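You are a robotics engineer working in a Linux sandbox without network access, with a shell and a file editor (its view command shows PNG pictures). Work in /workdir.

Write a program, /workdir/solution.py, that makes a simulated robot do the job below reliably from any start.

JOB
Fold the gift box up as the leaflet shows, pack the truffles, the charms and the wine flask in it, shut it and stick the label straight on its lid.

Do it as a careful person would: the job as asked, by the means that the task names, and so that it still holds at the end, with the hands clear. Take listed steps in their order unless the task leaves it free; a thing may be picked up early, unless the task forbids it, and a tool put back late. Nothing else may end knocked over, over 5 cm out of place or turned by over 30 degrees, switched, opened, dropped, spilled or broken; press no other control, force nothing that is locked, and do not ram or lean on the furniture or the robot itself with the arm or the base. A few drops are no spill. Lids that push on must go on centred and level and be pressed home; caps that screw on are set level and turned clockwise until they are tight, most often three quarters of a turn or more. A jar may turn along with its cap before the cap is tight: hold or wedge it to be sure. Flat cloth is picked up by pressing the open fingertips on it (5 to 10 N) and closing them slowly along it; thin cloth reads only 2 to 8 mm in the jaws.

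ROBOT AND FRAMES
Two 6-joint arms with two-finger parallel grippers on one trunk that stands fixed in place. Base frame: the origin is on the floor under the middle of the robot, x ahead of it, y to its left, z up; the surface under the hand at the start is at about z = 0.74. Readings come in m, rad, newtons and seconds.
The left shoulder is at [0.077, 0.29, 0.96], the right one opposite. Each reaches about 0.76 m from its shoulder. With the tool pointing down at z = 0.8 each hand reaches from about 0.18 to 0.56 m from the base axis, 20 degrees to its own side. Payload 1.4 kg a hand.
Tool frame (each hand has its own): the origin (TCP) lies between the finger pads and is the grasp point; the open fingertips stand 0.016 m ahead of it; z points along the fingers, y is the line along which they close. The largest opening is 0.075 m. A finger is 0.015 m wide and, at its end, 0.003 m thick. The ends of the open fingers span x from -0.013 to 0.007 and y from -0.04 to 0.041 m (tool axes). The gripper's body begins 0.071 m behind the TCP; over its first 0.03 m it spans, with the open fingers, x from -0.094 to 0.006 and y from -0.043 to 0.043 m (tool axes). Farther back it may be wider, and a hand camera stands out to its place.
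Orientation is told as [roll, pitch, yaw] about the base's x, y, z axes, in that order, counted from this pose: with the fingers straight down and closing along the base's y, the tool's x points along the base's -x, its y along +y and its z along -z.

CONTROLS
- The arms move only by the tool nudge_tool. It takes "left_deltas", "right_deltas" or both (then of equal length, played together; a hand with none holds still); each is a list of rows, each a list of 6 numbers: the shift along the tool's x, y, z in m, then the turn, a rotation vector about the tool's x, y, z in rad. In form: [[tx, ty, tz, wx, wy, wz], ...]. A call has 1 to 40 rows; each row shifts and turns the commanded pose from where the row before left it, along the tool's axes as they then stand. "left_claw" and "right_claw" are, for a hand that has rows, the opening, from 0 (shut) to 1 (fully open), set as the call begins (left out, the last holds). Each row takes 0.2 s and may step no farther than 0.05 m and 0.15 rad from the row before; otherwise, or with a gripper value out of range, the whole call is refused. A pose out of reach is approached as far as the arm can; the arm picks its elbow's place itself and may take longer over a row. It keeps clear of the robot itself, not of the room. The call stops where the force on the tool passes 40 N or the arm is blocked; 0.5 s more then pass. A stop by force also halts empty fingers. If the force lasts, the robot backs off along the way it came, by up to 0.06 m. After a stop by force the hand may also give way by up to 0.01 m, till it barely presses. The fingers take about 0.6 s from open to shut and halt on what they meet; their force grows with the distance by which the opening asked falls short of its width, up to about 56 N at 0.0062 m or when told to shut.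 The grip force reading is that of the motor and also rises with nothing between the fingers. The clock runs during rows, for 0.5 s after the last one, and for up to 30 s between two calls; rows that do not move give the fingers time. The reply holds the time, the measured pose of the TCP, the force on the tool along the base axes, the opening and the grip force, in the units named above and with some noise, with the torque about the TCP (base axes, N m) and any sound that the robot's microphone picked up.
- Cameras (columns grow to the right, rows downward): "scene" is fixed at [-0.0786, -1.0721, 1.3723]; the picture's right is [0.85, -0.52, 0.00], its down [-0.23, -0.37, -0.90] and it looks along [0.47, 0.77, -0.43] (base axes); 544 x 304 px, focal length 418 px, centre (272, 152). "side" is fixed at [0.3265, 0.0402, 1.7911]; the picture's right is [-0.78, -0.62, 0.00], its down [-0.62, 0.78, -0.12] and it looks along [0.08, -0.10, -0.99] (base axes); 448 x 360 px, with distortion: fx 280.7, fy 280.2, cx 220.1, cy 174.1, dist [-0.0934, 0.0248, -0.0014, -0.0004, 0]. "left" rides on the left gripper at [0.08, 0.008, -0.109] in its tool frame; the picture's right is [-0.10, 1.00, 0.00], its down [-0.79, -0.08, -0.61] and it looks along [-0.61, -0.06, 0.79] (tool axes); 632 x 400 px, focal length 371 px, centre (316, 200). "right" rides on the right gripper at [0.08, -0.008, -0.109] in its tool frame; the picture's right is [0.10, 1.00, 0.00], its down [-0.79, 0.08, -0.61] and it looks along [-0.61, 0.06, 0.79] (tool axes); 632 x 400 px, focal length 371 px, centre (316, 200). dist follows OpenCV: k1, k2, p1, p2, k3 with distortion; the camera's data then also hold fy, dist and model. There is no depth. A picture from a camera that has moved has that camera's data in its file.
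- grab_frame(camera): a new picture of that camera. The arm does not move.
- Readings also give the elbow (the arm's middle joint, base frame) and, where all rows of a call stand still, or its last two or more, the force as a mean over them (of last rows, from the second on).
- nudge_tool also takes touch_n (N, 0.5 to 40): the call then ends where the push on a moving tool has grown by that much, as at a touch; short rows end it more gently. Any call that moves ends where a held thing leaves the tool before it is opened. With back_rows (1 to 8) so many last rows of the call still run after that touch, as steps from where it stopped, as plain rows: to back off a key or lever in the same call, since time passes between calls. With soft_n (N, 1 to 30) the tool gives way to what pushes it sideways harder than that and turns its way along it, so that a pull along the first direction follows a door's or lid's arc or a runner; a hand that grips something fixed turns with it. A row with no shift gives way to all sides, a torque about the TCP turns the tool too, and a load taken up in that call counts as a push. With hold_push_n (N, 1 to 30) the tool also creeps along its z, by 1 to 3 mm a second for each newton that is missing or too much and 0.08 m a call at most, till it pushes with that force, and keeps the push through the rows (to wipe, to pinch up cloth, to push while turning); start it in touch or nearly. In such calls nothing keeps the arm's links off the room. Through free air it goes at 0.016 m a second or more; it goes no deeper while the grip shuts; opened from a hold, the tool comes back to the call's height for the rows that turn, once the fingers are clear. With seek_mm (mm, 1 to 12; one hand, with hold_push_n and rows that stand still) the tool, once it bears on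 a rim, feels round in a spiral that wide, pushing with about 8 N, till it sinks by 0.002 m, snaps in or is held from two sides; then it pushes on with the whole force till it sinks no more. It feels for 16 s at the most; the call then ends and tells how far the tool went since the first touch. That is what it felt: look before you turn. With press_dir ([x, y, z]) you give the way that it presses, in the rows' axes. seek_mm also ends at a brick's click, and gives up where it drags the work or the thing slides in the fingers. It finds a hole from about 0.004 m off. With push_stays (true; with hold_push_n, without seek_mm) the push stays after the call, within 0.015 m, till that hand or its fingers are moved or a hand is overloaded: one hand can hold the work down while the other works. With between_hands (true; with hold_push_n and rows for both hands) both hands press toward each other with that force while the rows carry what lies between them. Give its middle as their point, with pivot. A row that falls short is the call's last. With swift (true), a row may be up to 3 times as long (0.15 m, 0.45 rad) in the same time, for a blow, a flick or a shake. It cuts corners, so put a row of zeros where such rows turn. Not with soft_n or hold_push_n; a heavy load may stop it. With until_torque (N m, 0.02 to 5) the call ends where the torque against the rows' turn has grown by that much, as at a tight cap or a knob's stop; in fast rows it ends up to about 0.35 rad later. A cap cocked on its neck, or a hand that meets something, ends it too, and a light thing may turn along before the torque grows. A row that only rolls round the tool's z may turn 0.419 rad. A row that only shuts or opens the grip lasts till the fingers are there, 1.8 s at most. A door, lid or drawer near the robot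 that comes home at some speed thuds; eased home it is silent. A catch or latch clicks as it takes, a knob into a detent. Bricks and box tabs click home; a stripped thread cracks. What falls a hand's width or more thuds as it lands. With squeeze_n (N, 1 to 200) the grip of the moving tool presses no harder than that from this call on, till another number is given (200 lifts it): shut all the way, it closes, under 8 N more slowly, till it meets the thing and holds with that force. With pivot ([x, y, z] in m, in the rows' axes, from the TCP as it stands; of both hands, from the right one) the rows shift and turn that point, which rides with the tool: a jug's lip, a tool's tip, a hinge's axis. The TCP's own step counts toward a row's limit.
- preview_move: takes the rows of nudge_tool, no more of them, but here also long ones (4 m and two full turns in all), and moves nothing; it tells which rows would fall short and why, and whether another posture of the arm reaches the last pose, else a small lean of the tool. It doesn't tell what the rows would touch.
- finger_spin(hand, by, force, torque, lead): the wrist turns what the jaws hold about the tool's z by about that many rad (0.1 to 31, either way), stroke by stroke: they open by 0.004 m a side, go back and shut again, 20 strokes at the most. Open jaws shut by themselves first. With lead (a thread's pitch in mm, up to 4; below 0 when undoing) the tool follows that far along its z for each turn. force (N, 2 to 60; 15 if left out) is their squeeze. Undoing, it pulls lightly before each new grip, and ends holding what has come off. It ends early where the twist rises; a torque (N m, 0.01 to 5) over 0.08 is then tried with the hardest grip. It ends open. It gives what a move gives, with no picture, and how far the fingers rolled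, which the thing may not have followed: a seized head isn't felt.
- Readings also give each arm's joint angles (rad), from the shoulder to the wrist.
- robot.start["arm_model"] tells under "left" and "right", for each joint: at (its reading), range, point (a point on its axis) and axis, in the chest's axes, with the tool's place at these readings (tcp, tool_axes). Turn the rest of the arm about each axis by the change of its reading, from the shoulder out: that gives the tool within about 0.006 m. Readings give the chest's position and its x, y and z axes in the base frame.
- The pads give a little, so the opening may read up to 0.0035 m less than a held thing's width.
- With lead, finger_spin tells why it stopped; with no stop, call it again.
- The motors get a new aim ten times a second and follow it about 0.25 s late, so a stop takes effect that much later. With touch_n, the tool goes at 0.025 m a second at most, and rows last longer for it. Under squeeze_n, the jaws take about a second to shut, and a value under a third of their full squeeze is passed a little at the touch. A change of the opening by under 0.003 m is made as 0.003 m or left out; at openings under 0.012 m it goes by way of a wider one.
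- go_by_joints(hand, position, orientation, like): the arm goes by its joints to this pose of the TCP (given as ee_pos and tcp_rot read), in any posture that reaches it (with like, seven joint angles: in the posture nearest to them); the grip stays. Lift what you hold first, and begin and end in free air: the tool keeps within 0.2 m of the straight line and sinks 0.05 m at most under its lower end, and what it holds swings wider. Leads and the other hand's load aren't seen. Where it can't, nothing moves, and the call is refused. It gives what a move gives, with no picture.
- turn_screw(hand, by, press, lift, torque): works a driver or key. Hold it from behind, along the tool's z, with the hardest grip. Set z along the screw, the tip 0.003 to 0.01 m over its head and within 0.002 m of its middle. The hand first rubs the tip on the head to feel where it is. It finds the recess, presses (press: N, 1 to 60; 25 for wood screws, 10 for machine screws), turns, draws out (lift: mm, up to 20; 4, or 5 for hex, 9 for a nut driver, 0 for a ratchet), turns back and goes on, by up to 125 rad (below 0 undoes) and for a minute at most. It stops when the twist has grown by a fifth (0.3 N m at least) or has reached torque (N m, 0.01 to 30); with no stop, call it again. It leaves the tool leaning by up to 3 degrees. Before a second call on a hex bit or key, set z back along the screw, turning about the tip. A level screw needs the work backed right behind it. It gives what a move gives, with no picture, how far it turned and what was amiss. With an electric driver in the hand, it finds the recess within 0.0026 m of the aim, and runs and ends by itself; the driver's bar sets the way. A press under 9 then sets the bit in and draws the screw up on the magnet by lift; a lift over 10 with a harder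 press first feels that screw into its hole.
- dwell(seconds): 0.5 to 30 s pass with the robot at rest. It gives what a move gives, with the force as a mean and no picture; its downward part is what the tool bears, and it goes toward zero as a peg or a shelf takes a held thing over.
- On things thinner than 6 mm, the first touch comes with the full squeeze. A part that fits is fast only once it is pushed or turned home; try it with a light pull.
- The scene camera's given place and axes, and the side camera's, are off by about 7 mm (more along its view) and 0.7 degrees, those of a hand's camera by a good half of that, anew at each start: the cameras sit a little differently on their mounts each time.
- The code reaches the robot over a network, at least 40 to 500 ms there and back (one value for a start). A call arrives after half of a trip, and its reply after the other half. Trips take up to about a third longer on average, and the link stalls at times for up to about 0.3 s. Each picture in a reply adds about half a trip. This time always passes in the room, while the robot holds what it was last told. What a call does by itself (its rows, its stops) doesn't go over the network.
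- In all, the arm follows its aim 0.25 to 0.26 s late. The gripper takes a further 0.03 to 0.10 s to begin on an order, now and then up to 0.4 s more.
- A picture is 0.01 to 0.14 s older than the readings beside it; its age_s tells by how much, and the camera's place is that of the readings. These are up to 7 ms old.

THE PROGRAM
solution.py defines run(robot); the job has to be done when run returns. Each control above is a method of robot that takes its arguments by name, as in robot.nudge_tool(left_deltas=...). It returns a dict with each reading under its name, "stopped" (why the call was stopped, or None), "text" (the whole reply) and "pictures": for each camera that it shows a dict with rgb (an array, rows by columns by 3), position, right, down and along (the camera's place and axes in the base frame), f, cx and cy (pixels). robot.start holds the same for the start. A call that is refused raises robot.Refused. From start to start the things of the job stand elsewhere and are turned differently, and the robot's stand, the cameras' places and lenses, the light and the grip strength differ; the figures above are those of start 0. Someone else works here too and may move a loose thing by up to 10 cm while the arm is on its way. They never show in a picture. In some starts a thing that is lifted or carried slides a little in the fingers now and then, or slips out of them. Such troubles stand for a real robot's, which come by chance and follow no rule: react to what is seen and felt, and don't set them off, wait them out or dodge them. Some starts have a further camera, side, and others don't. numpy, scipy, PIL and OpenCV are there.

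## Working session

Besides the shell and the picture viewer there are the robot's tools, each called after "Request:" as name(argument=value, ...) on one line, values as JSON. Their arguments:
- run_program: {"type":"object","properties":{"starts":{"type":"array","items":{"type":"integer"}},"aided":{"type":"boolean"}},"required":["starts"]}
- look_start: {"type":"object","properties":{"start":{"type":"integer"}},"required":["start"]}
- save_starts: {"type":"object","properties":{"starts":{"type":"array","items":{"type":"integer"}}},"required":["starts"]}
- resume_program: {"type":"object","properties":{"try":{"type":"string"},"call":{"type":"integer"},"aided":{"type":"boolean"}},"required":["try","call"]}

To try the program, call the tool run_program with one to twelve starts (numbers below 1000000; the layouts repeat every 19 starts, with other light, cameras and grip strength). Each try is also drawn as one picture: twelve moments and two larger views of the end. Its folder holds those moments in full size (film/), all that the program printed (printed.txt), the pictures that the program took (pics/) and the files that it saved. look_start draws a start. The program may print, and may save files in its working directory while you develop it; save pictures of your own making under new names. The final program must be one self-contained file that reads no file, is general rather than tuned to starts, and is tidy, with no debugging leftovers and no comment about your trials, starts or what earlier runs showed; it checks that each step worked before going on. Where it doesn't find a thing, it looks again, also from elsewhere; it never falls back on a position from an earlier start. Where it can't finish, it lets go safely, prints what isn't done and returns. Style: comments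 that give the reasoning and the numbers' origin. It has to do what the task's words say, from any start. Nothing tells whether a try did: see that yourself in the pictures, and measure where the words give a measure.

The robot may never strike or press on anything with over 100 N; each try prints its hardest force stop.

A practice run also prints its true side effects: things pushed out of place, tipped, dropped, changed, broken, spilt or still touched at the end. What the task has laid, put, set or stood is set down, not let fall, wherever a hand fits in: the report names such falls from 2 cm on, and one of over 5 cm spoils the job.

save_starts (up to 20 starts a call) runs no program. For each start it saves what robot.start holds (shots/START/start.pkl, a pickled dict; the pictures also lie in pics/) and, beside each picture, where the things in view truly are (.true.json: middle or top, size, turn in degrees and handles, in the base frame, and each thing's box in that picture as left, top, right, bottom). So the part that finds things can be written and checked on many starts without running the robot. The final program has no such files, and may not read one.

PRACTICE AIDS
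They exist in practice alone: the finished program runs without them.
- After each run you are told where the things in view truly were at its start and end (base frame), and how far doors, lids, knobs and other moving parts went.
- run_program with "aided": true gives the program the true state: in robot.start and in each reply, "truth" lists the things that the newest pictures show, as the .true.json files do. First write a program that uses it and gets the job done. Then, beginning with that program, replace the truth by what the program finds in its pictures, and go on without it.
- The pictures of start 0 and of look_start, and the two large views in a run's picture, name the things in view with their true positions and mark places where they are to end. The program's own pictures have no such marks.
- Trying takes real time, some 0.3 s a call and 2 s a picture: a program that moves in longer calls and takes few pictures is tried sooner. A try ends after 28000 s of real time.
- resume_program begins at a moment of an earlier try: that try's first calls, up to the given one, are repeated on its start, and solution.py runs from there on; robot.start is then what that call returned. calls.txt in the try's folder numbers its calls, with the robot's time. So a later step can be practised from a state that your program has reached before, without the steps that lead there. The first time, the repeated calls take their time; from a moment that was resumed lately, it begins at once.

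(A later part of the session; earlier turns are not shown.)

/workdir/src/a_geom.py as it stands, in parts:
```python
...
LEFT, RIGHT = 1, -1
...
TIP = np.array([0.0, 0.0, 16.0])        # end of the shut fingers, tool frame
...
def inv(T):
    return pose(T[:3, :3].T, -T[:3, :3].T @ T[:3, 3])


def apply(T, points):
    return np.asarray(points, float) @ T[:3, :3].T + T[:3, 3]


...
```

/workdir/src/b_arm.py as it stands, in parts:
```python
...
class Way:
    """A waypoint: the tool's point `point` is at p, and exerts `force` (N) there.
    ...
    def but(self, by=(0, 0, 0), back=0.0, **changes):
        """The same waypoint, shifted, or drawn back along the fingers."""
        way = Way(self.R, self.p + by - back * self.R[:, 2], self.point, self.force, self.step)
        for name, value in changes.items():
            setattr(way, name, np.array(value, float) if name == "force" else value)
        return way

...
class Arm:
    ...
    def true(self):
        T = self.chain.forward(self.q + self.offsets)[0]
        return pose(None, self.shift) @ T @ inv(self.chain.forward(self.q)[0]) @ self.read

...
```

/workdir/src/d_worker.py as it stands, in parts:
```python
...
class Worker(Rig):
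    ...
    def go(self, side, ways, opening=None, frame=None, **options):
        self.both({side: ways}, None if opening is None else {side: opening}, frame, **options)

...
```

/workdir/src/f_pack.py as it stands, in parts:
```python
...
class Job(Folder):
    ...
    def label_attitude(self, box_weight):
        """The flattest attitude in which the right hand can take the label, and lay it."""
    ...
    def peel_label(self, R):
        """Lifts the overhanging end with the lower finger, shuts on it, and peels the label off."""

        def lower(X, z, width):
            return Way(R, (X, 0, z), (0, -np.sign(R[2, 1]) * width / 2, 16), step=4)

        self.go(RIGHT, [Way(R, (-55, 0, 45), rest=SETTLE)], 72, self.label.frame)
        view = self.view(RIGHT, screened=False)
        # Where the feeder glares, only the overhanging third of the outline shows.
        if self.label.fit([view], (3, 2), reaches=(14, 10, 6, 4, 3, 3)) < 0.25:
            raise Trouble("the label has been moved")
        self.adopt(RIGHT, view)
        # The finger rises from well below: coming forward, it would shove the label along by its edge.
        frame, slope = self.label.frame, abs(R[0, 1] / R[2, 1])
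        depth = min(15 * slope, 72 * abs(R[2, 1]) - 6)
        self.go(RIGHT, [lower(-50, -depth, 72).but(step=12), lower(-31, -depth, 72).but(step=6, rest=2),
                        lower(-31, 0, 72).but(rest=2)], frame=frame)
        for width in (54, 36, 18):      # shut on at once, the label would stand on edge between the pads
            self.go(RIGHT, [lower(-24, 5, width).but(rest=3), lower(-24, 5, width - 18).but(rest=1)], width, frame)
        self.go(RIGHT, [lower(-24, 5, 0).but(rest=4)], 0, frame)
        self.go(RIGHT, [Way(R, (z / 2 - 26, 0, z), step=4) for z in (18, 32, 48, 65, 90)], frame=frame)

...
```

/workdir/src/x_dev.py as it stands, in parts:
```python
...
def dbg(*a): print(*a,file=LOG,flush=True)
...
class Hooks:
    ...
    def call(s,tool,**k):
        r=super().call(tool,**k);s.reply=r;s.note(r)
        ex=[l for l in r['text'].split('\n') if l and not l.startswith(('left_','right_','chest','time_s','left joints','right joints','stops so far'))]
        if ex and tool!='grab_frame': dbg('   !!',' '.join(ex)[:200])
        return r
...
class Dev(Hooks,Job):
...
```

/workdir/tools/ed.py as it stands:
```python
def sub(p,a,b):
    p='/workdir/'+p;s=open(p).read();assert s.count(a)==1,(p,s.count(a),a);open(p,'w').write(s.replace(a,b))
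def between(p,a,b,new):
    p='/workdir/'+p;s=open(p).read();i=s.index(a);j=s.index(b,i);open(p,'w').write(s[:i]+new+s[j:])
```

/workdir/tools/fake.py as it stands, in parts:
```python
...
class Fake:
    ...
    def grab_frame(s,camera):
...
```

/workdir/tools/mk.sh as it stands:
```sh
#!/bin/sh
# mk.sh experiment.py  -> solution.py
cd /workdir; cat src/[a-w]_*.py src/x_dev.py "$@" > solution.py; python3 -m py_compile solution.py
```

```bash
cd /workdir; cat src/b_arm.py; python3 -c "
import cv2,numpy as np
im=[cv2.imread('runs/114_start102/z%d.png'%i) for i in (3,4,5,6)]
im=[cv2.resize(i,(474,300)) for i in im]
cv2.imwrite('v/a.png',np.vstack([np.hstack(im[:2]),np.hstack(im[2:])]))"
```

```text
# ---------------------------------------------------------------- moving the arms

# Joint stiffness in N mm/rad: the motors' gains (from the lag of the readings
# under load), less a quarter for the links' own flex.
STIFFNESS = 0.75e3 * np.array([300, 330, 400, 17, 14, 10.0])

# The robot keeps its hands off the shelf that the arms stand on, and off their feet.
SHELF = corners((-160, 160), (-420, 420), (812, 847))
BODY = [SHELF] + [corners((40, 112), (250 * s, 330 * s), (847, 1000)) for s in NAME]


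def hand_hulls(width):
    """Convex pieces that cover a gripper, in its tool frame; the fingers come first."""
    # Sections of a finger: z, x of its sloping side, thickness.
    sections = ((16, -6, 3), (0, -19, 6), (-21, -37, 17), (-41, -63, 25), (-55, -92, 26))
    fingers = [np.array([(x, g * (width / 2 + y), z) for z, slope, thick in sections[k:k + 2]
                         for x, y in ((slope, 0), (slope, 0.7 * thick), (6, 0), (6, thick))], float)
               for g in (-1, 1) for k in range(len(sections) - 1)]
    return fingers + [corners((-95, 5), (-55, 55), (-57, -101)),        # racks and body
                      corners((-76, -12), (-32, 32), (-100, -230)),     # wrist motors
                      corners((-20, 98), (-26, 26), (-90, -130))]       # camera on its arm


@functools.cache
def hand_points(width):
    """The corners of those pieces, and the points half way between them."""
    return np.vstack([(a + b) / 2 for hull in hand_hulls(width)
                      for a, b in itertools.combinations_with_replacement(hull, 2)])


class Trouble(Exception):
    """A step did not go as it should."""


class Way:
    """A waypoint: the tool's point `point` is at p, and exerts `force` (N) there.

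    `step` is the travel per row of 0.2 s on the way to it, `rest` the rows spent there.
    """

    def __init__(self, R, p, point=TIP, force=(0, 0, 0), step=40.0, rest=0):
        self.R, self.p = R, np.array(p, float)
        self.point, self.force = np.array(point, float), np.array(force, float)
        self.step, self.rest = step, rest

    def pose(self):
        return pose(self.R, self.p - self.R @ self.point)

    def within(self, frame):
        R = frame[:3, :3]
        return Way(R @ self.R, apply(frame, self.p), self.point, R @ self.force,
                   self.step, self.rest)

    def but(self, by=(0, 0, 0), back=0.0, **changes):
        """The same waypoint, shifted, or drawn back along the fingers."""
        way = Way(self.R, self.p + by - back * self.R[:, 2], self.point, self.force, self.step)
        for name, value in changes.items():
            setattr(way, name, np.array(value, float) if name == "force" else value)
        return way

    def rows_from(self, last):
        travel = np.linalg.norm(self.p - apply(last.pose(), self.point))
        turn = np.linalg.norm(logm(last.R.T @ self.R))
        load = np.linalg.norm(self.force - last.force)
        return max(1, int(np.ceil(max(travel / self.step, turn / 0.125, load / 8) - 1e-6)))

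    def blend(self, last, t):
        start = apply(last.pose(), self.point)
        return Way(last.R @ expm(t * logm(last.R.T @ self.R)), start + t * (self.p - start),
                   self.point, last.force + t * (self.force - last.force))


class Arm:
    """One arm: what it was told, what it reads and where it truly is."""

    def __init__(self, side, reply):
        self.side, self.name = side, NAME[side]
        chest = pose(np.array(reply["chest axes"]).T, 1e3 * np.array(reply["chest position"]))
        self.chain = Chain(reply["arm_model"][self.name], chest)
        self.offsets = np.zeros(6)      # true joint angles less the readings
        self.shift = np.zeros(3)        # what is left over near the present work
        self.mount = None               # the hand camera's pose in the tool frame
        self.update(reply)
        self.rebase(self.read)

    def update(self, reply):
        R = Rotation.from_euler("xyz", reply[self.name + "_tcp_rot"]).as_matrix()
        self.read = pose(R @ FINGERS_DOWN, 1e3 * np.array(reply[self.name + "_ee_pos"]))
        self.q = np.array(reply[self.name + "_joint angles"])[Chain.JOINTS]
        self.width = 1e3 * reply[self.name + "_width"]
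        self.felt = np.array(reply[self.name + "_force"])

    def rebase(self, told):
        """Plans on from where the tool is; the robot counts its next rows from `told`."""
        self.told, self.q_told = told, self.q + self.offsets
        T = self.true()
        self.way = Way(T[:3, :3], apply(T, TIP))

    def true(self):
        T = self.chain.forward(self.q + self.offsets)[0]
        return pose(None, self.shift) @ T @ inv(self.chain.forward(self.q)[0]) @ self.read

    def correct(self, by):
        """The tool has been found to lie `by` from where it was thought to be."""
        self.shift = self.shift + by
        self.way = self.way.but(by)

    def astray(self, limit=8):
        return np.linalg.norm(apply(self.true(), self.way.point) - self.way.p) > limit

    def aimed(self, way, q):
        """The readings to ask for: the soft joints must be aimed past a point to push on it."""
        wrench = np.r_[way.force, np.cross(way.R @ way.point, way.force)]
        return q + self.chain.forward(q)[1].T @ wrench / STIFFNESS - self.offsets

    def command(self, way):
        self.q_told, _ = self.chain.inverse(pose(None, -self.shift) @ way.pose(), self.q_told)
        return self.chain.forward(self.aimed(way, self.q_told))[0]

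    def shortfall(self, ways, frame, margin=4.0, width=OPENING):
        """By about how many mm the waypoints are out of reach, or too near the robot's body.

        `margin` is the degrees that each joint is to have to spare.
        """
        q, (low, high), worst = self.chain.at, self.chain.range.T, 0.0
        for way in ways:
            way = way.within(frame)
            q, miss = self.chain.inverse(way.pose(), q)
            both = np.array([q, self.aimed(way, q)])
            spare = np.degrees(np.minimum(both - low, high - both).min())
            hand = apply(self.chain.forward(both[1])[0], hand_points(width))
            near = min(clearance(hand, block) for block in BODY)
            worst = max(worst, miss - 0.5 + 3 * max(margin - spare, 0), 8 - near)
        return worst

    def reaches(self, ways, frame, margin=4.0):
        return self.shortfall(ways, frame, margin) <= 0


class Rig:
    """Plays lists of waypoints on one arm or both."""

    def __init__(self, robot):
        self.robot = robot
        self.arm = {s: Arm(s, robot.start) for s in NAME}
        self.clicks = 0

    def call(self, tool, **arguments):
        reply = getattr(self.robot, tool)(**arguments)
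        for arm in self.arm.values():
            arm.update(reply)
        for line in reply["text"].splitlines():
            self.clicks += line.count("click") if line.startswith("heard") else 0
        return reply

    def play(self, paths, opening=None, **options):
        """Moves through paths = {side: [Way, ...]}, given in the base frame.

        Two paths run in step, waypoint by waypoint. `opening` = {side: mm} is set first.
        Gives why the move ended early, or None.
        """
        poses = {s: [] for s in paths}
        for k in range(max(map(len, paths.values()))):
            ways = {s: path[min(k, len(path) - 1)] for s, path in paths.items()}
            n = max(way.rows_from(self.arm[s].way) for s, way in ways.items())
            rest = max(path[k].rest for path in paths.values() if k < len(path))
            for s, way in ways.items():
                arm = self.arm[s]
                poses[s] += [arm.command(way.blend(arm.way, (i + 1) / n)) for i in range(n)]
                poses[s] += [poses[s][-1]] * rest
                arm.way = way
        for s, width in (opening or {}).items():
            options[NAME[s] + "_claw"] = float(np.clip(width / OPENING, 0, 1))
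        return self._send(poses, options)

    def _send(self, poses, options):
        """Sends the poses in calls of at most 40 rows."""
        restarts = 0
        while any(poses.values()):
            poses = self._split({s: [self.arm[s].told] + p for s, p in poses.items()})
            deltas = {NAME[s] + "_deltas": self._rows([self.arm[s].told] + p[:40])
                      for s, p in poses.items()}
            reply = self.call("nudge_tool", **deltas, **options)
            why, sent = reply["stopped"], 40
            # Only the last row matters: the arm gets past one on the way as well as it can.
            last = str(len(next(iter(deltas.values()))))
            short = [name for name, rows in re.findall(r"(left|right) hand out of reach[^:]*: row ([\d, ]+)",
                                                       reply["text"]) if last in re.findall(r"\d+", rows)]
            for s, p in poses.items():
                self.arm[s].told = self.arm[s].read if why or NAME[s] in short else p[:40][-1]
            if "held thing left" in str(why) and restarts < 4:
                # Card that gives in the jaws is reported so too; the steps check their grips.
                row = re.search(r"stopped in row (\d+)", reply["text"])
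                sent, restarts = int(row.group(1)) - 1 if row else 0, restarts + 1
            elif why or any(self.arm[s].astray() for s, p in poses.items() if NAME[s] in short and len(p) <= 40):
                for s in poses:
                    self.arm[s].rebase(self.arm[s].told)
                return why or "a pose is out of reach"
            poses = {s: p[sent:] for s, p in poses.items()}
        return None

    @staticmethod
    def _split(poses):
        """The poses after the first, with more put in where a step is too long for a row."""
        out = {s: [] for s in poses}
        for k in range(1, len(next(iter(poses.values())))):
            steps = {s: inv(p[k - 1]) @ p[k] for s, p in poses.items()}
            n = max(1 + int(max(np.linalg.norm(d[:3, 3]) / 49,
                                np.linalg.norm(logm(d[:3, :3])) / 0.148))
                    for d in steps.values())
            for s, d in steps.items():
                out[s] += [poses[s][k - 1] @ pose(expm(logm(d[:3, :3]) * t), d[:3, 3] * t)
                           for t in np.arange(1, n + 1) / n]
        return out

    @staticmethod
    def _rows(poses):
        steps = [inv(a) @ b for a, b in zip(poses, poses[1:])]
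        return [[*map(float, d[:3, 3] / 1e3), *map(float, logm(d[:3, :3]))] for d in steps]
```

View /workdir/v/a.png

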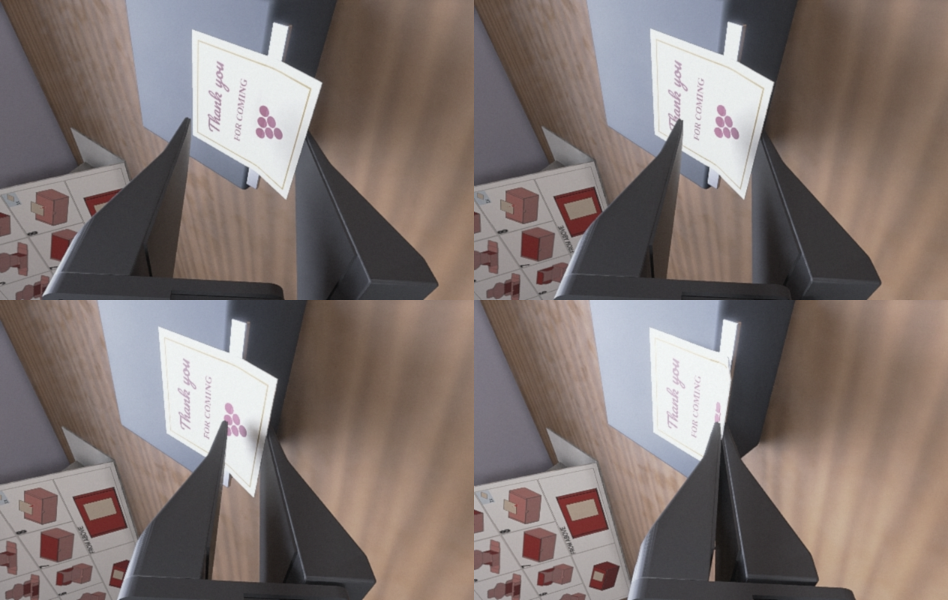

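```bash
cd /workdir; PYTHONPATH=tools python3 - <<'E'
from ed import *
between('src/f_pack.py','        for width in (54, 36, 18):','        self.go(RIGHT, [Way(R, (z / 2 - 26','''        # Shut on at once, the label would stand on edge between the pads. It bends where it leaves
        # the feeder, at X = -13: the pads have to end up in line with that bend, or above it.
        for width, X, z in ((54, -24, 5), (36, -24, 7), (18, -23, 9)):
            self.go(RIGHT, [lower(X, z, width).but(rest=3), lower(X, z + 2, width - 18).but(rest=1)], width, frame)
        with contextlib.suppress(Trouble):      # the jolt of shutting may read as a push
            self.go(RIGHT, [lower(-23, 11, 0).but(rest=4)], 0, frame)
''')
sub('src/f_pack.py',"for z in (18, 32, 48, 65, 90)], frame=frame)","for z in (18, 32, 48, 65, 90)], 0, frame)")
E
grep -n "step=4) for z in (18" src/f_pack.py; cat > dev/k1.py <<'E'

def run(robot):
    g=robot.g=Dev(robot,'112_start102/c353',353);g.watch=('peel_label',);g.keep=False
    R=g.label_attitude(1);dbg(g.lab);call=g.call;n=[0]
    def c2(tool,**k):
        r=call(tool,**k);n[0]+=1
        if 3<n[0]<8:
            p=robot.grab_frame(camera='right')['pictures']['right'];cv2.imwrite('z%d.png'%n[0],np.asarray(p['rgb'])[...,::-1]);A=g.arm[-1]
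            dbg('   in label frame',apply(inv(g.label.frame)@A.true(),TIP),r['right_grip_force'],r['right_force'],r['right_moment'])
        return r
    g.call=c2
    try: g.peel_label(R)
    except Trouble as t: print('STOP',str(t)[:60])
E
tools/mk.sh dev/k1.py
```

```text
324:        self.go(RIGHT, [Way(R, (z / 2 - 26, 0, z), step=4) for z in (18, 32, 48, 65, 90)], 0, frame)
```

Request:
resume_program(try="112_start102", call=353, aided=true)

```text
start 102: the program ran to its end; ended at 791 s after 12 calls; force stops 0; side effects: gb label is still touched; picture: runs/115_start102/film.png
truly, at the start (base frame, m): gift box middle [0.383, 0.024, 0.741], turned -70.0 degrees; truffles middle [0.388, 0.352, 0.753], turned 74.0 degrees; gift box inside top [0.387, 0.026, 0.743], turned -70.0 degrees; charms middle [0.47, 0.328, 0.753], turned 74.0 degrees; wine flask middle [0.307, 0.376, 0.755], turned 164.0 degrees; label middle [0.395, -0.358, 0.815], turned -105.0 degrees; label feeder middle [0.437, -0.369, 0.777], turned -105.0 degrees; gift box left inner wall middle [0.313, 0.218, 0.741], turned to 0.0 degrees (shut 90.0, open 0.0); gift tray middle [0.388, 0.352, 0.746], turned 74.0 degrees; gift box left wall top middle [0.326, 0.182, 0.741], turned to 0.0 degrees (shut 90.0, open 0.0); gift box left outer wall middle [0.339, 0.146, 0.741], turned to -0.0 degrees (shut 90.0, open 0.0); gift box left back ear middle [0.429, 0.164, 0.741], turned to 0.0 degrees (shut 90.0, open 0.0); gift box left front ear middle [0.259, 0.101, 0.741], turned to -0.0 degrees (shut 90.0, open 0.0); gift box left lid wing middle [0.517, 0.189, 0.741], turned to 0.0 degrees (shut 90.0, open 0.0); gift box right inner wall middle [0.454, -0.169, 0.741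], turned to 0.0 degrees (shut 90.0, open 0.0); gift box right front ear middle [0.338, -0.115, 0.741], turned to -0.0 degrees (shut 90.0, open 0.0)
truly, at the end (base frame, m): gift box middle [0.339, 0.014, 0.741], turned -79.0 degrees; label middle [0.428, -0.366, 0.88], turned -105.0 degrees; label feeder middle [0.437, -0.369, 0.777], turned -105.0 degrees; gift tray middle [0.388, 0.352, 0.746], turned 74.0 degrees; gift box left wall top middle [0.323, 0.103, 0.812], turned to 91.8 degrees (shut 90.0, open 0.0); gift box left outer wall middle [0.322, 0.106, 0.777], turned to 89.6 degrees (shut 90.0, open 0.0); gift box left inner wall middle [0.323, 0.099, 0.777], turned to 87.7 degrees (shut 90.0, open 0.0); gift box left lid wing middle [0.326, 0.095, 0.784], turned to 90.4 degrees (shut 90.0, open 0.0); gift box right wall top middle [0.356, -0.075, 0.812], turned to 93.0 degrees (shut 90.0, open 0.0); gift box right outer wall middle [0.356, -0.078, 0.777], turned to 89.6 degrees (shut 90.0, open 0.0); gift box right inner wall middle [0.355, -0.071, 0.777], turned to 86.4 degrees (shut 90.0, open 0.0); gift box right lid wing middle [0.356, -0.066, 0.784], turned to 90.7 degrees (shut 90.0, open 0.0); gift box lid middle [0.34, 0.014, 0.81], turned to 91.3 degrees (shut 90.0, open 0.0); gift box back wall middle [0.394, 0.024, 0.777], turned to 91.1 degrees (shut 90.0, open 0.0); gift box tuck flap middle [0.286, 0.004, 0.776], turned to 88.3 degrees (shut 90.0, open 0.0); gift box front wall middle [0.283, 0.004, 0.777], turned to 89.3 degrees (shut 90.0, open 0.0)
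truly, parts that move: gift box left inner wall turns from 90 (shut) to 0 (open) degrees: 0 at the start, 0 to 87.7 on the way, 87.7 at the end; gift box left wall top turns from 90 (shut) to 0 (open) degrees: 0 at the start, 0 to 91.8 on the way, 91.8 at the end; gift box left outer wall turns from 90 (shut) to 0 (open) degrees: -0 at the start, -0 to 89.6 on the way, 89.6 at the end; gift box left back ear turns from 90 (shut) to 0 (open) degrees: 0 at the start, 0 to 0 on the way, 0 at the end; gift box left front ear turns from 90 (shut) to 0 (open) degrees: -0 at the start, -0 to -0 on the way, -0 at the end; gift box left lid wing turns from 90 (shut) to 0 (open) degrees: 0 at the start, 0 to 90.4 on the way, 90.4 at the end; gift box right inner wall turns from 90 (shut) to 0 (open) degrees: 0 at the start, 0 to 86.4 on the way, 86.4 at the end; gift box right front ear turns from 90 (shut) to 0 (open) degrees: -0 at the start, -0 to -0 on the way, -0 at the end
```

```bash
cd /workdir; cat src/e_fold.py
```

```text
# ---------------------------------------------------------------- folding floor and walls

# The creases are stiff, and spring back by half of their turn or by some 60 degrees,
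# whichever is less. So each is bent well past its place, with the box held against it.

def on_panel(name, angles, X, Y, gap=0.0):
    """A point of the flat blank, `gap` outside the folded panel, and the panel's inward normal."""
    T = panel_poses(angles)[name]
    return apply(T, (X, Y, -gap)), T[:3, 2]


def front_grip(s, out=30, Y=62, z=35, tilt=0):
    """The jaws on the front wall; the wrist leans `out` to leave room for the other arm."""
    R = expm([0, np.radians(tilt), 0]) @ attitude(-90 * s, 0, out * s)
    return Way(R, (-56.5 + z * sind(tilt), Y * s, z * cosd(tilt)), step=15)


def wall_grip(s, out=0):
    """The jaws deep on a rolled side wall; the wrist leans away from the upright lid."""
    return Way(attitude(0, -13, out * s), (-25, 90 * s, 10), step=15)


def lid_grip(back):
    """The right jaws on the lid's far corner, from the side; they can't lean back with it."""
    T = panel_poses({"back": back, "lid": 2})["lid"]
    return Way(expm([0, np.radians(min(88 - back, 8)), 0]) @ attitude(90, 0, -52), apply(T, (222, -62, 1.3)), step=15)


LOOSE = {"back": 9, "lid": 4}           # how far they stray, till the side walls hold them


class Folder(Worker):
    """Folds the blank into an open box."""

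    def attempt(self, what, side, step, *arguments, tries=3):
        """Runs a step, which checks its own result, till it has worked.

        In between, the hand on `side` looks where the box has got to, unless that is None.
        """
        holding = set(self.holds)
        for _ in range(tries):
            try:
                return step(*arguments)
            except Trouble as trouble:
                why = trouble
            for s in NAME:
                if s in holding and s in self.holds:
                    self.hold(s, 8)
                else:
                    self.withdraw(s)
            if side:
                self.look(side, LOOSE)
        raise Trouble("%s: %s" % (what, why))

    def check(self, side, crease, expected, least, creases=None, spot=NEAR):
        """Looks whether a crease has stayed bent."""
        self.box.angles[crease] = expected
        views = self.look(side, {crease: 7, **(creases or {})}, spot)
        self.box.measure(views, crease, np.arange(-100, 31, 5))
        if self.box.angles[crease] < least:
            raise Trouble("the crease has not stayed bent")

    # ------------------------------------------------------------ holding the box

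    def take(self, side, way, approach, opening, push):
        def grip():
            self.go(side, approach + [way], opening)
            self.go(side, [way.but(rest=3)], 0)
            if not self.pinches(side):
                raise Trouble("the jaws have missed it")

        self.attempt("taking hold of the box", side, grip)
        self.holds[side] = self.box.frame, way
        self.hold(side, push)

    def hold(self, side, push):
        """Presses the held box on the table, where friction keeps it in place."""
        self.go(side, [self.holds[side][1].but(force=(0, 0, -push), rest=1)])

    def take_front(self, side, way, push):
        self.take(side, way, [way.but((-5, 15 * side, 35), 65, step=40), way.but(back=50)], 28, push)

    def take_wall(self, side, push):
        way = wall_grip(side)
        self.take(side, way, [way.but(back=85, step=40, rest=2)], 34, push)

    def let_go(self, side):
        way = self.holds[side][1]
        self.hold(side, 0)
        back = (95 - way.p[2]) / -way.R[2, 2] if way.p[2] < 95 else 90
        self.go(side, [way.but(rest=2), way.but(back=back)], 27)
        del self.holds[side]

    def carry(self, side, preferred, work, push):
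        """Slides the held box to a place that suits `work`, near `preferred` = (x, y, yaw)."""
        place, (frame, way) = self.find_place(preferred, work), self.holds[side]
        beside = (0, -150 * side, 0)
        if np.linalg.norm(apply(place, beside) - apply(self.box.frame, beside)) > 30:
            self.park(-side)
        self.holds[side] = place @ inv(self.box.frame) @ frame, way
        self.box.frame = place
        self.go(side, [way.but((0, 0, 2)), way.but(force=(0, 0, -push), rest=2)])

    # ------------------------------------------------------------ the front and back walls

    def make_room(self, s):
        """Pushes the blank away from the robot, if the shelf bars hand s from its front edge.

        Gives whether it had to.
        """

        def barred(frame, spare):
            # The hand's hulls are 16 mm too generous on this side.
            way = Way(attitude(-90 * s, -17), (-134, 48 * s, 0), (0, -20 * s, 16))
            return self.arm[s].shortfall([way], frame, 0, 40) > 16 - spare

        start, yaw = self.box.frame, yaw_of(self.box.frame)
        if not barred(start, 3):
            return False
        # Askew, the blank is shorter from front to back.
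        for turned, spare in itertools.product(yaw - s * np.arange(0, 30, 3), (15, 8)):
            goals = [planar(start[0, 3] + dx, start[1, 3], turned) for dx in range(0, 160, 4)]
            goal = next((goal for goal in goals if not barred(goal, spare)), start)
            if apply(goal, self.box.outline["tuck"])[:, 0].max() < self.room[1]:
                break
        # A fingertip in each of two opposite corners between ear and flap steers it fully.

        def corner(h, gap, z, squeeze=0.0, step=40):
            inward = np.array([h * s, -h, 0])
            R = attitude(-90 * h - yaw, lean) if h == s else attitude(-90 * h, 4)
            return Way(R, (-61.5 * h * s, 147 * h, z) - gap * inward,
                       force=squeeze * inward - (0, 0, 2.5 * (z == 0)), step=step)

        for lean in (4, 8, 12, 16):     # the nearer hand turns its flat side to the shelf, and leans off it
            if self.arm[s].reaches([corner(s, 14, 0)], start):
                break
        self.both({h: [corner(h, 14, 110), corner(h, 14, 20)] for h in NAME}, {h: 0 for h in NAME})
        for h in NAME:
            self.touch(h, corner(h, 0, 0).R, corner(h, 14, 0).p[:2], force=7)
        paths = {h: [corner(h, 14, 0).within(start), corner(h, 0, 0, 3, 5).within(start)] for h in NAME}
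        for t in np.linspace(0, 1, 7)[1:]:
            frame = planar(*((1 - t) * start + t * goal)[:2, 3], (1 - t) * yaw + t * yaw_of(goal))
            for h in NAME:
                paths[h].append(corner(h, 0, 0, 3, 8).within(frame))
        self.both(paths, frame=BASE)
        self.box.frame = goal
        self.both({h: [corner(h, 0, 0, 3).but(rest=3), corner(h, 6, 1, step=5), corner(h, 10, 15, step=7),
                       corner(h, 14, 110)] for h in NAME})
        return True

    def lift_front(self):
        """Raises the front wall off the table and takes it in the jaws; gives that hand.

        Nothing fits under the flat card. So one hand pins the floor while a fingertip of the
        other bears on the wall's cut edge and lifts it by friction, till it slips off near
        30 degrees. The wall then stays high enough for the fingertip to get under it.
        """
        for k in range(3):
            s = LEFT if yaw_of(self.box.frame) < 0 else RIGHT
            self.park(-s)
            self.look(s, {"front": 5}, (-60, 150, 110))
            if k:       # the last push fell short, so the leaflet may be in the way
                self.room[1] = apply(self.box.frame, self.box.outline["tuck"])[:, 0].max()
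            if not self.make_room(s):
                break
        lean, pad, Y = attitude(50 * s, 11, -37 * s), (0, -20 * s, 16), 48 * s

        def pin(push, against=0.0):
            return Way(lean, (-3, 12 * s, 1.5), lowest(lean), (-against, 0, -push))

        def beside(tilt, X, z, force=(0, 0, 0), step=40):
            return Way(attitude(-90 * s, -tilt), (X, Y, z), pad, force, step)

        def lifting(angle, tilt, push, up=0.0, under=0.0):
            X = -56.5 - 71 * cosd(angle) + under * np.tan(np.radians(tilt))
            return beside(tilt, X, 71 * sind(angle) - under, (push, 0, up))

        self.both({-s: [pin(0).but((3, -82 * s, 120)), pin(0).but((0, 0, 18))],
                   s: [beside(4, -136, 100).but((0, 40 * s, 0)), beside(4, -136, 20)]}, {-s: 0, s: 40})
        self.touch(-s, lean, pin(0).p[:2], 1.5, lowest(lean))
        self.both({-s: [pin(21)], s: [beside(4, -135, 15)]})
        self.touch(s, attitude(-90 * s, -4), (-135, Y), 0, pad, 7)
        self.go(s, [beside(4, -135, 0, (0, 0, -4)), beside(4, -125, 0, (3, 0, -4), 4).but(rest=1)])
        # The crease takes up to 4.5 N at the edge, and the friction there is 0.5: hence 9 N.
        self.both({s: [beside(4, -127.5, 0, (push, 0, -3)) for push in (4.5, 6, 7.5, 9)],
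                   -s: [pin(21, against) for against in (2.3, 3.5, 4.7, 5.9)]})
        self.go(s, [lifting(angle, 4 + angle / 3, 9, min(angle / 4, 2)) for angle in range(3, 28, 3)])
        self.both({s: [lifting(27, 15, 4), lifting(24, 16, 0, 0, -3), beside(17, -134, 25),
                       beside(17, -134, 4, step=9)], -s: [pin(17, 3), pin(17)]})
        self.touch(s, attitude(-90 * s, -17), (-133, Y), 0, pad, 6)
        self.both({s: [lifting(4, 17, push, 0, 4) for push in (1, 3, 5, 6)],
                   -s: [pin(17, against) for against in (1, 2, 3, 4)]})
        self.go(s, [lifting(angle, 17, 6, 2, 4) for angle in (8, 12, 17, 22, 27)])
        self.both({s: [lifting(angle, 18, push, 1, under) for angle, push, under in
                       ((33, 5.5, 4), (40, 5, 5), (47, 4, 8), (54, 3.5, 13), (62, 3, 22))],
                   -s: [pin(17, against) for against in (4, 3, 3, 2, 2)]})
        way = front_grip(s, tilt=-18)
        self.both({s: [way.but(step=8, rest=1)], -s: [pin(12)]}, {s: 20})
        self.go(s, [way.but(rest=3)], 0)
        self.go(-s, [pin(0), pin(0).but((13, -82 * s, 100))])
        if not self.pinches(s):
            raise Trouble("the jaws have missed it")
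        # The wall's edge may have caught on the finger, short of the intended grip.
        caught = apply(inv(self.box.frame) @ self.arm[s].true(), TIP) - way.p
        self.holds[s] = self.box.frame @ pose(None, caught * (caught[2] > 3)), way
        self.hold(s, 0)
        self.check(-s, "front", 72, 50)
        return s, caught[2] > 3

    def flip(self):
        """Creases the back wall, which is too stiff to lift by friction with the lid on it.

        The left hand pins it, and the right swings the floor up and over it by the front wall.
        """
        lean = attitude(-90, 20, 40)
        pin = Way(lean, (112, 82, 1.5), lowest(lean))

        def swung(angle, inward, onward):
            radial, tangent = np.array([-cosd(angle), 0, sind(angle)]), np.array([sind(angle), 0, cosd(angle)])
            way = front_grip(RIGHT, tilt=min(angle / 3 - 5, 8))
            return way.but((113, 0, 0) + 113 * radial, force=onward * tangent - inward * radial, step=12)

        self.go(LEFT, [pin.but((5, 48, 90)), pin.but((0, 0, 14))], 0)
        self.touch(LEFT, lean, pin.p[:2], 1.5, pin.point)
        self.go(LEFT, [pin.but(force=(0, 0, -19))])
        # The two creases take 5 N at the front wall. The inward force keeps the hinge on the table.
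        self.go(RIGHT, [swung(angle, min(angle / 7, 10), min(3 + angle / 16, 7.5)) for angle in range(6, 103, 6)])
        for onward in (7.5, 10, 12.5, 15):
            self.go(RIGHT, [swung(102, 10, onward).but(rest=3)])
            if apply(inv(self.frame(RIGHT)) @ self.arm[RIGHT].true(), TIP)[0] > swung(102, 0, 0).p[0]:
                break
        # From here on the floor presses the crease on the table, and the pin is in its way.
        self.go(RIGHT, [swung(105, 14, 7)])
        self.go(LEFT, [pin.but((38, 58, 70)), Way(attitude(-45, -10, 20), (130, 270, 190), pin.point)])
        self.go(RIGHT, [swung(angle, 14 - (angle - 110) / 5, 5) for angle in range(110, 147, 6)])
        self.wait(5)
        self.go(RIGHT, [swung(angle, 3 * (angle > 60), -1) for angle in range(130, -1, -10)])
        self.hold(RIGHT, 10)
        self.box.angles["lid"] = 3
        self.check(LEFT, "back", 62, 45, LOOSE)

    def overfold_front(self, top):
        """Bends the front wall right over, to `top` degrees.

        Twisting it, the right hand soon meets the back wall. So it opens wide, and the left goes
        on with a finger laid across the wall's edge: pressed straight down, the box stays put.
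        """

        def across(angle, push=0.0, above=0.0, step=5):
            edge = on_panel("front", {"front": angle}, -127.5, 80, 0)[0]
            return Way(attitude(-90, -52), edge + (0, 0, above), (0, -5.5, 2), (0, 0, -push), step)

        twist = [front_grip(RIGHT, 30 + tilt / 6, tilt=tilt).but(force=(0, 0, -6)) for tilt in (0, 12, 24, 34)]
        self.go(RIGHT, twist)
        self.go(LEFT, [across(124, 0, 60, 40).but((0, 70, 0)), across(124, 0, 35, 25), across(124, 0, 8, 12),
                       across(124, 6)], 0)
        self.both({RIGHT: [twist[-1].but(force=(0, 0, 0), rest=3)], LEFT: [across(127, 8)]}, {RIGHT: OPENING})
        self.go(LEFT, [across(134, 8), across(141, 9), across(top, 11).but(rest=2)])
        self.wait(3)
        self.go(LEFT, [across(138, 6), across(124, 4)])
        self.go(RIGHT, [twist[-1].but(rest=4)], 0)
        self.go(LEFT, [across(124, 0, 8), across(124, 0, 35, 15), across(124, 0, 60, 30).but((0, 70, 0))])
        self.go(RIGHT, twist[::-1])

    def set_front(self):
        """Creases the front wall so that it stays upright by itself."""
        grip, ears = front_grip(RIGHT), [("front ear", s) for s in NAME]
        for top in (148, 152, 156):
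            self.overfold_front(top)
            self.go(RIGHT, [grip.but(rest=3)], 36)
            # The side flaps have bent the ears back a little.
            self.box.angles.update(dict.fromkeys(ears, -7), front=84)
            self.look(LEFT, {**LOOSE, "front": 6, **dict.fromkeys(ears, 6)})
            rest, self.box.angles["front"] = self.box.angles["front"], 90
            self.go(RIGHT, [grip.but(rest=3)], 0)
            self.hold(RIGHT, 8)
            if rest > 81:
                return
        raise Trouble("the front wall springs back too far")

    def take_lid(self):
        """The right hand changes over to the lid, and so holds the back wall upright.

        If that leant back, its ear's corner would keep the side wall from closing.
        """
        self.take_front(LEFT, front_grip(LEFT, 28, 54, 46, -2), 8)     # high, over the folded ear
        self.let_go(RIGHT)
        self.look(RIGHT, LOOSE)
        leaning = lid_grip(self.box.angles["back"] + self.box.angles["lid"] / 2)
        self.take(RIGHT, lid_grip(86), [leaning.but((-60, 0, 0), 95, step=40), leaning.but(back=90, step=30), leaning], 70, 9)
        self.let_go(LEFT)
        self.box.angles.update(back=86, lid=2, front=88)
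        self.look(LEFT, {"back": 4, "lid": 4, "front": 3, ("outer", LEFT): 4})
        frame, way = self.holds[RIGHT]
        self.holds[RIGHT] = frame, way.but((2.5 * np.clip(self.box.angles["back"] - 86, -5, 5), 0, 0))
        self.hold(RIGHT, 10)

    # ------------------------------------------------------------ the ears

    def fold_back_ear(self, s, top):
        """Pushes the ear round from behind."""
        ear, rest = ("back ear", s), self.box.angles["back"]

        def at(wall, angle, yaw, lean_x, lean_y, push=0.0, gap=4):
            p, normal = on_panel(ear, {"back": wall if s == LEFT else min(wall, rest + 4), ear: angle}, 83, 128 * s, gap)
            return Way(attitude(yaw * s, lean_x, lean_y * s), p, force=push * normal, step=7)

        # The hand lies low, so that its body passes under the lid's wing.
        behind = at(rest, 0, 10, 0, 55, gap=17)
        self.go(s, [behind.but((-10, 80 * s, 70), step=40), behind.but((0, 30 * s, 16), step=20), behind], 0)
        # Till the left side wall holds it, the push draws the back wall up as well.
        self.go(s, [at(rest + 10, 0, 10, 0, 56, 1), at(90, 0, 12, -3, 57, 2), at(90, 30, 25, -12, 54, 3),
                    at(90, 60, 42, -21, 47, 2), at(90, 90, 55, -26, 40, 2), at(88, 115, 60, -28, 38, 2),
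                    at(84, top, 60, -29, 37, 2)])
        self.wait(3)
        clear = at(90, 85, 55, -26, 40, gap=12)
        self.go(s, [at(88, 110, 60, -28, 38), clear, clear.but((-10, 70 * s, 70), step=20)])
        self.check(s, ear, top - 62, 55, LOOSE)

    def fold_front_ear(self, s):
        ear = "front ear", s

        def at(angle, yaw, lean_x, lean_y, push=0.0, gap=4):
            p, normal = on_panel(ear, {"front": min(self.box.angles["front"] + 3, 90), ear: angle}, -98.5, 126 * s, gap)
            return Way(attitude(yaw * s, lean_x, lean_y * s), p, force=push * normal, step=8)

        before = at(min(self.box.angles.get(ear, 0), 0), -70, -10, 25, gap=15)
        self.go(s, [before.but((0, 50 * s, 90), step=40), before.but(step=15)], 0)
        self.go(s, [at(0, -70, -10, 25, 2), at(22, -65, -12, 25, 3), at(45, -60, -14, 25, 3),
                    at(68, -55, -12, 27, 2), at(90, -50, -10, 30, 2), at(115, -50, -8, 33, 2),
                    at(144, -50, -8, 38, 2)])
        self.wait(3)
        clear = at(85, -50, -10, 30, gap=12)
        self.go(s, [at(110, -50, -8, 33), clear, clear.but((0, 50 * s, 80), step=20)])
        self.check(s, ear, 80, 55, LOOSE)

    # ------------------------------------------------------------ the side walls

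    def raise_flap(self, s):
        """The holding hand tips the box, so that the other can fork the flap and crease it."""
        grip = self.holds[-s][1]
        lift = (1, 0, 16) if s == LEFT else (0, 0, 1)

        def fork(Y, z, lean=48, force=(0, 0, 0), step=12):
            return Way(attitude(0, 0, lean * s), (-15, Y * s, z), (0, 32.5 * s, 16), force, step)

        def at(angle, radius, lean, push=0.0):
            return fork(93.4 + radius * cosd(angle) + 1.5 * sind(angle),
                        1.5 + radius * sind(angle) - 1.5 * cosd(angle), lean,
                        (0, -s * push * sind(angle), push * cosd(angle)))

        self.both({-s: [grip.but(lift).within(about((0, -93 * s, 0), (4.8 * s, 0, 0)))],
                   s: [fork(255, 90, step=40)]}, {s: 65})
        self.go(s, [fork(254, 12, step=25), fork(220, 11, step=8)])
        self.both({-s: [grip.but((0, 0, 2)), grip.but(force=(0, 0, -10))],
                   s: [at(7, 125, 48), at(12, 122, 48, 0.5)]})
        # The fork moves in toward the crease: pushed at its end, the flap would bend at the next one.
        self.go(s, [at(20, 112, 48, 1), at(30, 102, 48, 2), at(45, 97, 45, 2), at(60, 95, 38, 2),
                    at(78, 95, 30, 2)])
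        self.wait(3)
        self.go(s, [at(55, 97, 40), at(35, 105, 48), at(25, 135, 48), at(22, 165, 48), at(45, 200, 40)])
        self.box.angles.update({("top", s): 4, ("inner", s): 3})
        self.check(s, ("outer", s), 26, 14, {**LOOSE, ("top", s): 7}, FAR)

    def roll_wall(self, s):
        """Stands the outer wall up, and turns the inner wall over it into the box."""
        angles = self.box.angles
        end = on_panel(("inner", s), angles, 0, 240 * s)[0]
        under = min(22, np.degrees(np.arctan2(end[2], abs(end[1]) - 93.4)) - 8)

        def stick(angle, radius, lean, push=0.0):
            normal = np.array([0, -s * sind(angle), cosd(angle)])
            p = (-36, s * (93.4 + radius * cosd(angle)), 1.5 + radius * sind(angle))
            return Way(attitude(0, -10, lean * s), p - 5 * normal, force=push * normal, step=12)

        def over(angle, radius, lean, push=3.0):
            normal = np.array([0, -s * sind(angle), cosd(angle)])
            p = (-34, s * (90 + radius * cosd(angle)), 72 + radius * sind(angle))
            return Way(attitude(0, -11, lean * s), p - 3 * normal, (0, -39 * s, 16), push * normal, 10)

        self.go(s, [stick(45, 200, 40).but(step=40), stick(under - 2, 170, 40), stick(under, 128, 40)], 0)
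        self.go(s, [stick(45, 126, 40, 1), stick(60, 124, 36, 1.5), stick(75, 122, 28, 1.5),
                    stick(90, 120, 22, 2), over(100, 50, 20, 0).but((0, 2 * s, 0))])
        # Opened, the inner finger goes on with the flap while the outer one stays outside the box.
        self.go(s, [over(100, 50, 20, 0).but(rest=2)], OPENING)
        self.go(s, [over(110, 45, 20), over(130, 42, 18), over(150, 42, 15), over(170, 42, 12),
                    over(190, 48, 8), over(210, 54, 4)])

    def pinch_wall(self, s):
        """Presses the two layers together, which also grips the ears between them."""
        grip = wall_grip(s).but((0, 0, 28))
        for width, out in ((55, 5), (40, 3), (25, 1)):      # leaning out, it clears the other arm
            self.go(s, [wall_grip(s, out).but((0, s * (5 - width / 2), 28), rest=1)], width)
        self.go(s, [grip.but((0, -2 * s, 0), rest=3)], 0)
        self.holds[s] = self.box.frame, grip
        self.box.angles.update({(name, s): 90 for name in ("outer", "top", "inner", "front ear", "back ear")})
        self.hold(s, 6)

    def lock_wall(self, s):
        """Slides down the pinched wall, which draws the tabs into the floor till they click."""
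        (frame, high), grip, clicks = self.holds[s], wall_grip(s), self.clicks
        z = high.p[2]
        for k in range(3):
            if k or self.arm[s].width > 10.5:   # two layers and an ear read 9 mm
                # The tabs have stuck on the floor short of their slots. A low pinch shifts them.
                self.go(s, [grip.but((0, -3 * s, z - 10), rest=2), grip.but((0, -7 * s, 0), step=8)], 36)
                self.go(s, [grip.but((0, -2 * s, 0), rest=5)], 0, squeeze_n=200)
                self.go(s, [grip.but(rest=2), high.but(step=10)], 20)
            # The pads slide under twice their squeeze. Aimed just past them, the hand pushes with 30 N at most.
            squeeze, z = 16, high.p[2]
            self.go(s, [high.but(rest=4)], 0, squeeze_n=squeeze)
            while self.clicks == clicks and z > 16 and squeeze > 6:
                with contextlib.suppress(Trouble):      # a stop by force only means that they have stuck
                    self.go(s, [grip.but((0, 0, z - 14), force=(0, 0, -20), step=3, rest=2)], 0, squeeze_n=squeeze)
                before, z = z, apply(inv(frame) @ self.arm[s].true(), TIP)[2]
                squeeze -= 2 if z > before - 1.5 else 0
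            self.go(s, [grip.but((0, 0, z - 10))])
            if self.clicks > clicks:
                break
        else:
            raise Trouble("the %s wall's tabs don't click home" % NAME[s])
        self.go(s, [grip.but((0, 0, z - 10), rest=2), grip.but(step=10)], 22, squeeze_n=200)
        self.go(s, [grip.but(rest=3)], 0)
        self.holds[s] = frame, grip

    def seat_wall(self, s):
        """Presses the wall's top down on the ears, which sets the front and back walls square."""
        # Laid across it, the finger bears on the top's inner edge.
        across = Way(attitude(-15 * s, 0, 50 * s), (-36, 85 * s, 75), (0, 5.5 * s, 2), step=4)
        self.go(s, [across.but((-10, 10 * s, 35), step=30), across.but((0, 0, 6), step=12)], 0)
        self.go(s, [across.but((0, 0, -3), force=(0, 0, -18), rest=3)])
        self.go(s, [across.but((0, 0, 6)), across.but((-10, 10 * s, 35), step=15)])

    # ------------------------------------------------------------ in the leaflet's order

    def raise_walls(self):
        s, caught = self.attempt("raising the front wall", None, self.lift_front)

        def work(job):
            job.holds[s] = job.holds[s][0], front_grip(s)
            job.hold(s, 6)
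            job.box.angles["front"] = 90
            job.look(-s, {"front": 3})
            # The right hand is to hold the wall, and exactly.
            for taker in [RIGHT] if s == LEFT else [LEFT, RIGHT] if caught else []:
                job.take_front(taker, front_grip(taker), 6)
                job.let_go(-taker)
                job.look(-taker, {"front": 3})
            job.attempt("raising the back wall", LEFT, job.flip)
            job.set_front()

        self.holds[s] = self.holds[s][0], front_grip(s, tilt=-4)
        self.carry(s, (320, -20, 0), work, 0)
        work(self)

    def fold_left_ears(self):
        def work(job):
            job.look(LEFT, LOOSE)
            job.attempt("folding an ear", LEFT, job.fold_back_ear, LEFT, 138)
            job.attempt("folding an ear", LEFT, job.fold_front_ear, LEFT)
            job.attempt("raising the left wall", LEFT, job.raise_flap, LEFT)

        self.carry(RIGHT, (330, -10, 0), work, 8)
        work(self)

    def fold_left_side(self):
        def work(job):
            job.look(LEFT, LOOSE)
            job.take_lid()
            job.roll_wall(LEFT)
            job.pinch_wall(LEFT)
            job.lock_wall(LEFT)
            job.let_go(RIGHT)
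            job.box.angles.update(back=84, front=87, lid=0)

        self.carry(RIGHT, (330, 0, 0), work, 8)
        work(self)

    def fold_right_side(self):
        def work(job):
            job.look(RIGHT, {"front": 3, "back": 3, "lid": 4})
            job.attempt("folding an ear", RIGHT, job.fold_back_ear, RIGHT, 146)
            job.attempt("folding an ear", RIGHT, job.fold_front_ear, RIGHT)
            job.attempt("raising the right wall", RIGHT, job.raise_flap, RIGHT)
            job.roll_wall(RIGHT)
            job.pinch_wall(RIGHT)
            job.lock_wall(RIGHT)
            for s in NAME:
                job.hold(-s, 8)
                job.let_go(s)
                job.seat_wall(s)
                if s == LEFT:
                    job.take_wall(s, 8)
            job.box.angles.update(front=89, back=89, lid=0)

        self.carry(LEFT, (330, 50, 0), work, 8)
        work(self)
        self.park(RIGHT)
```

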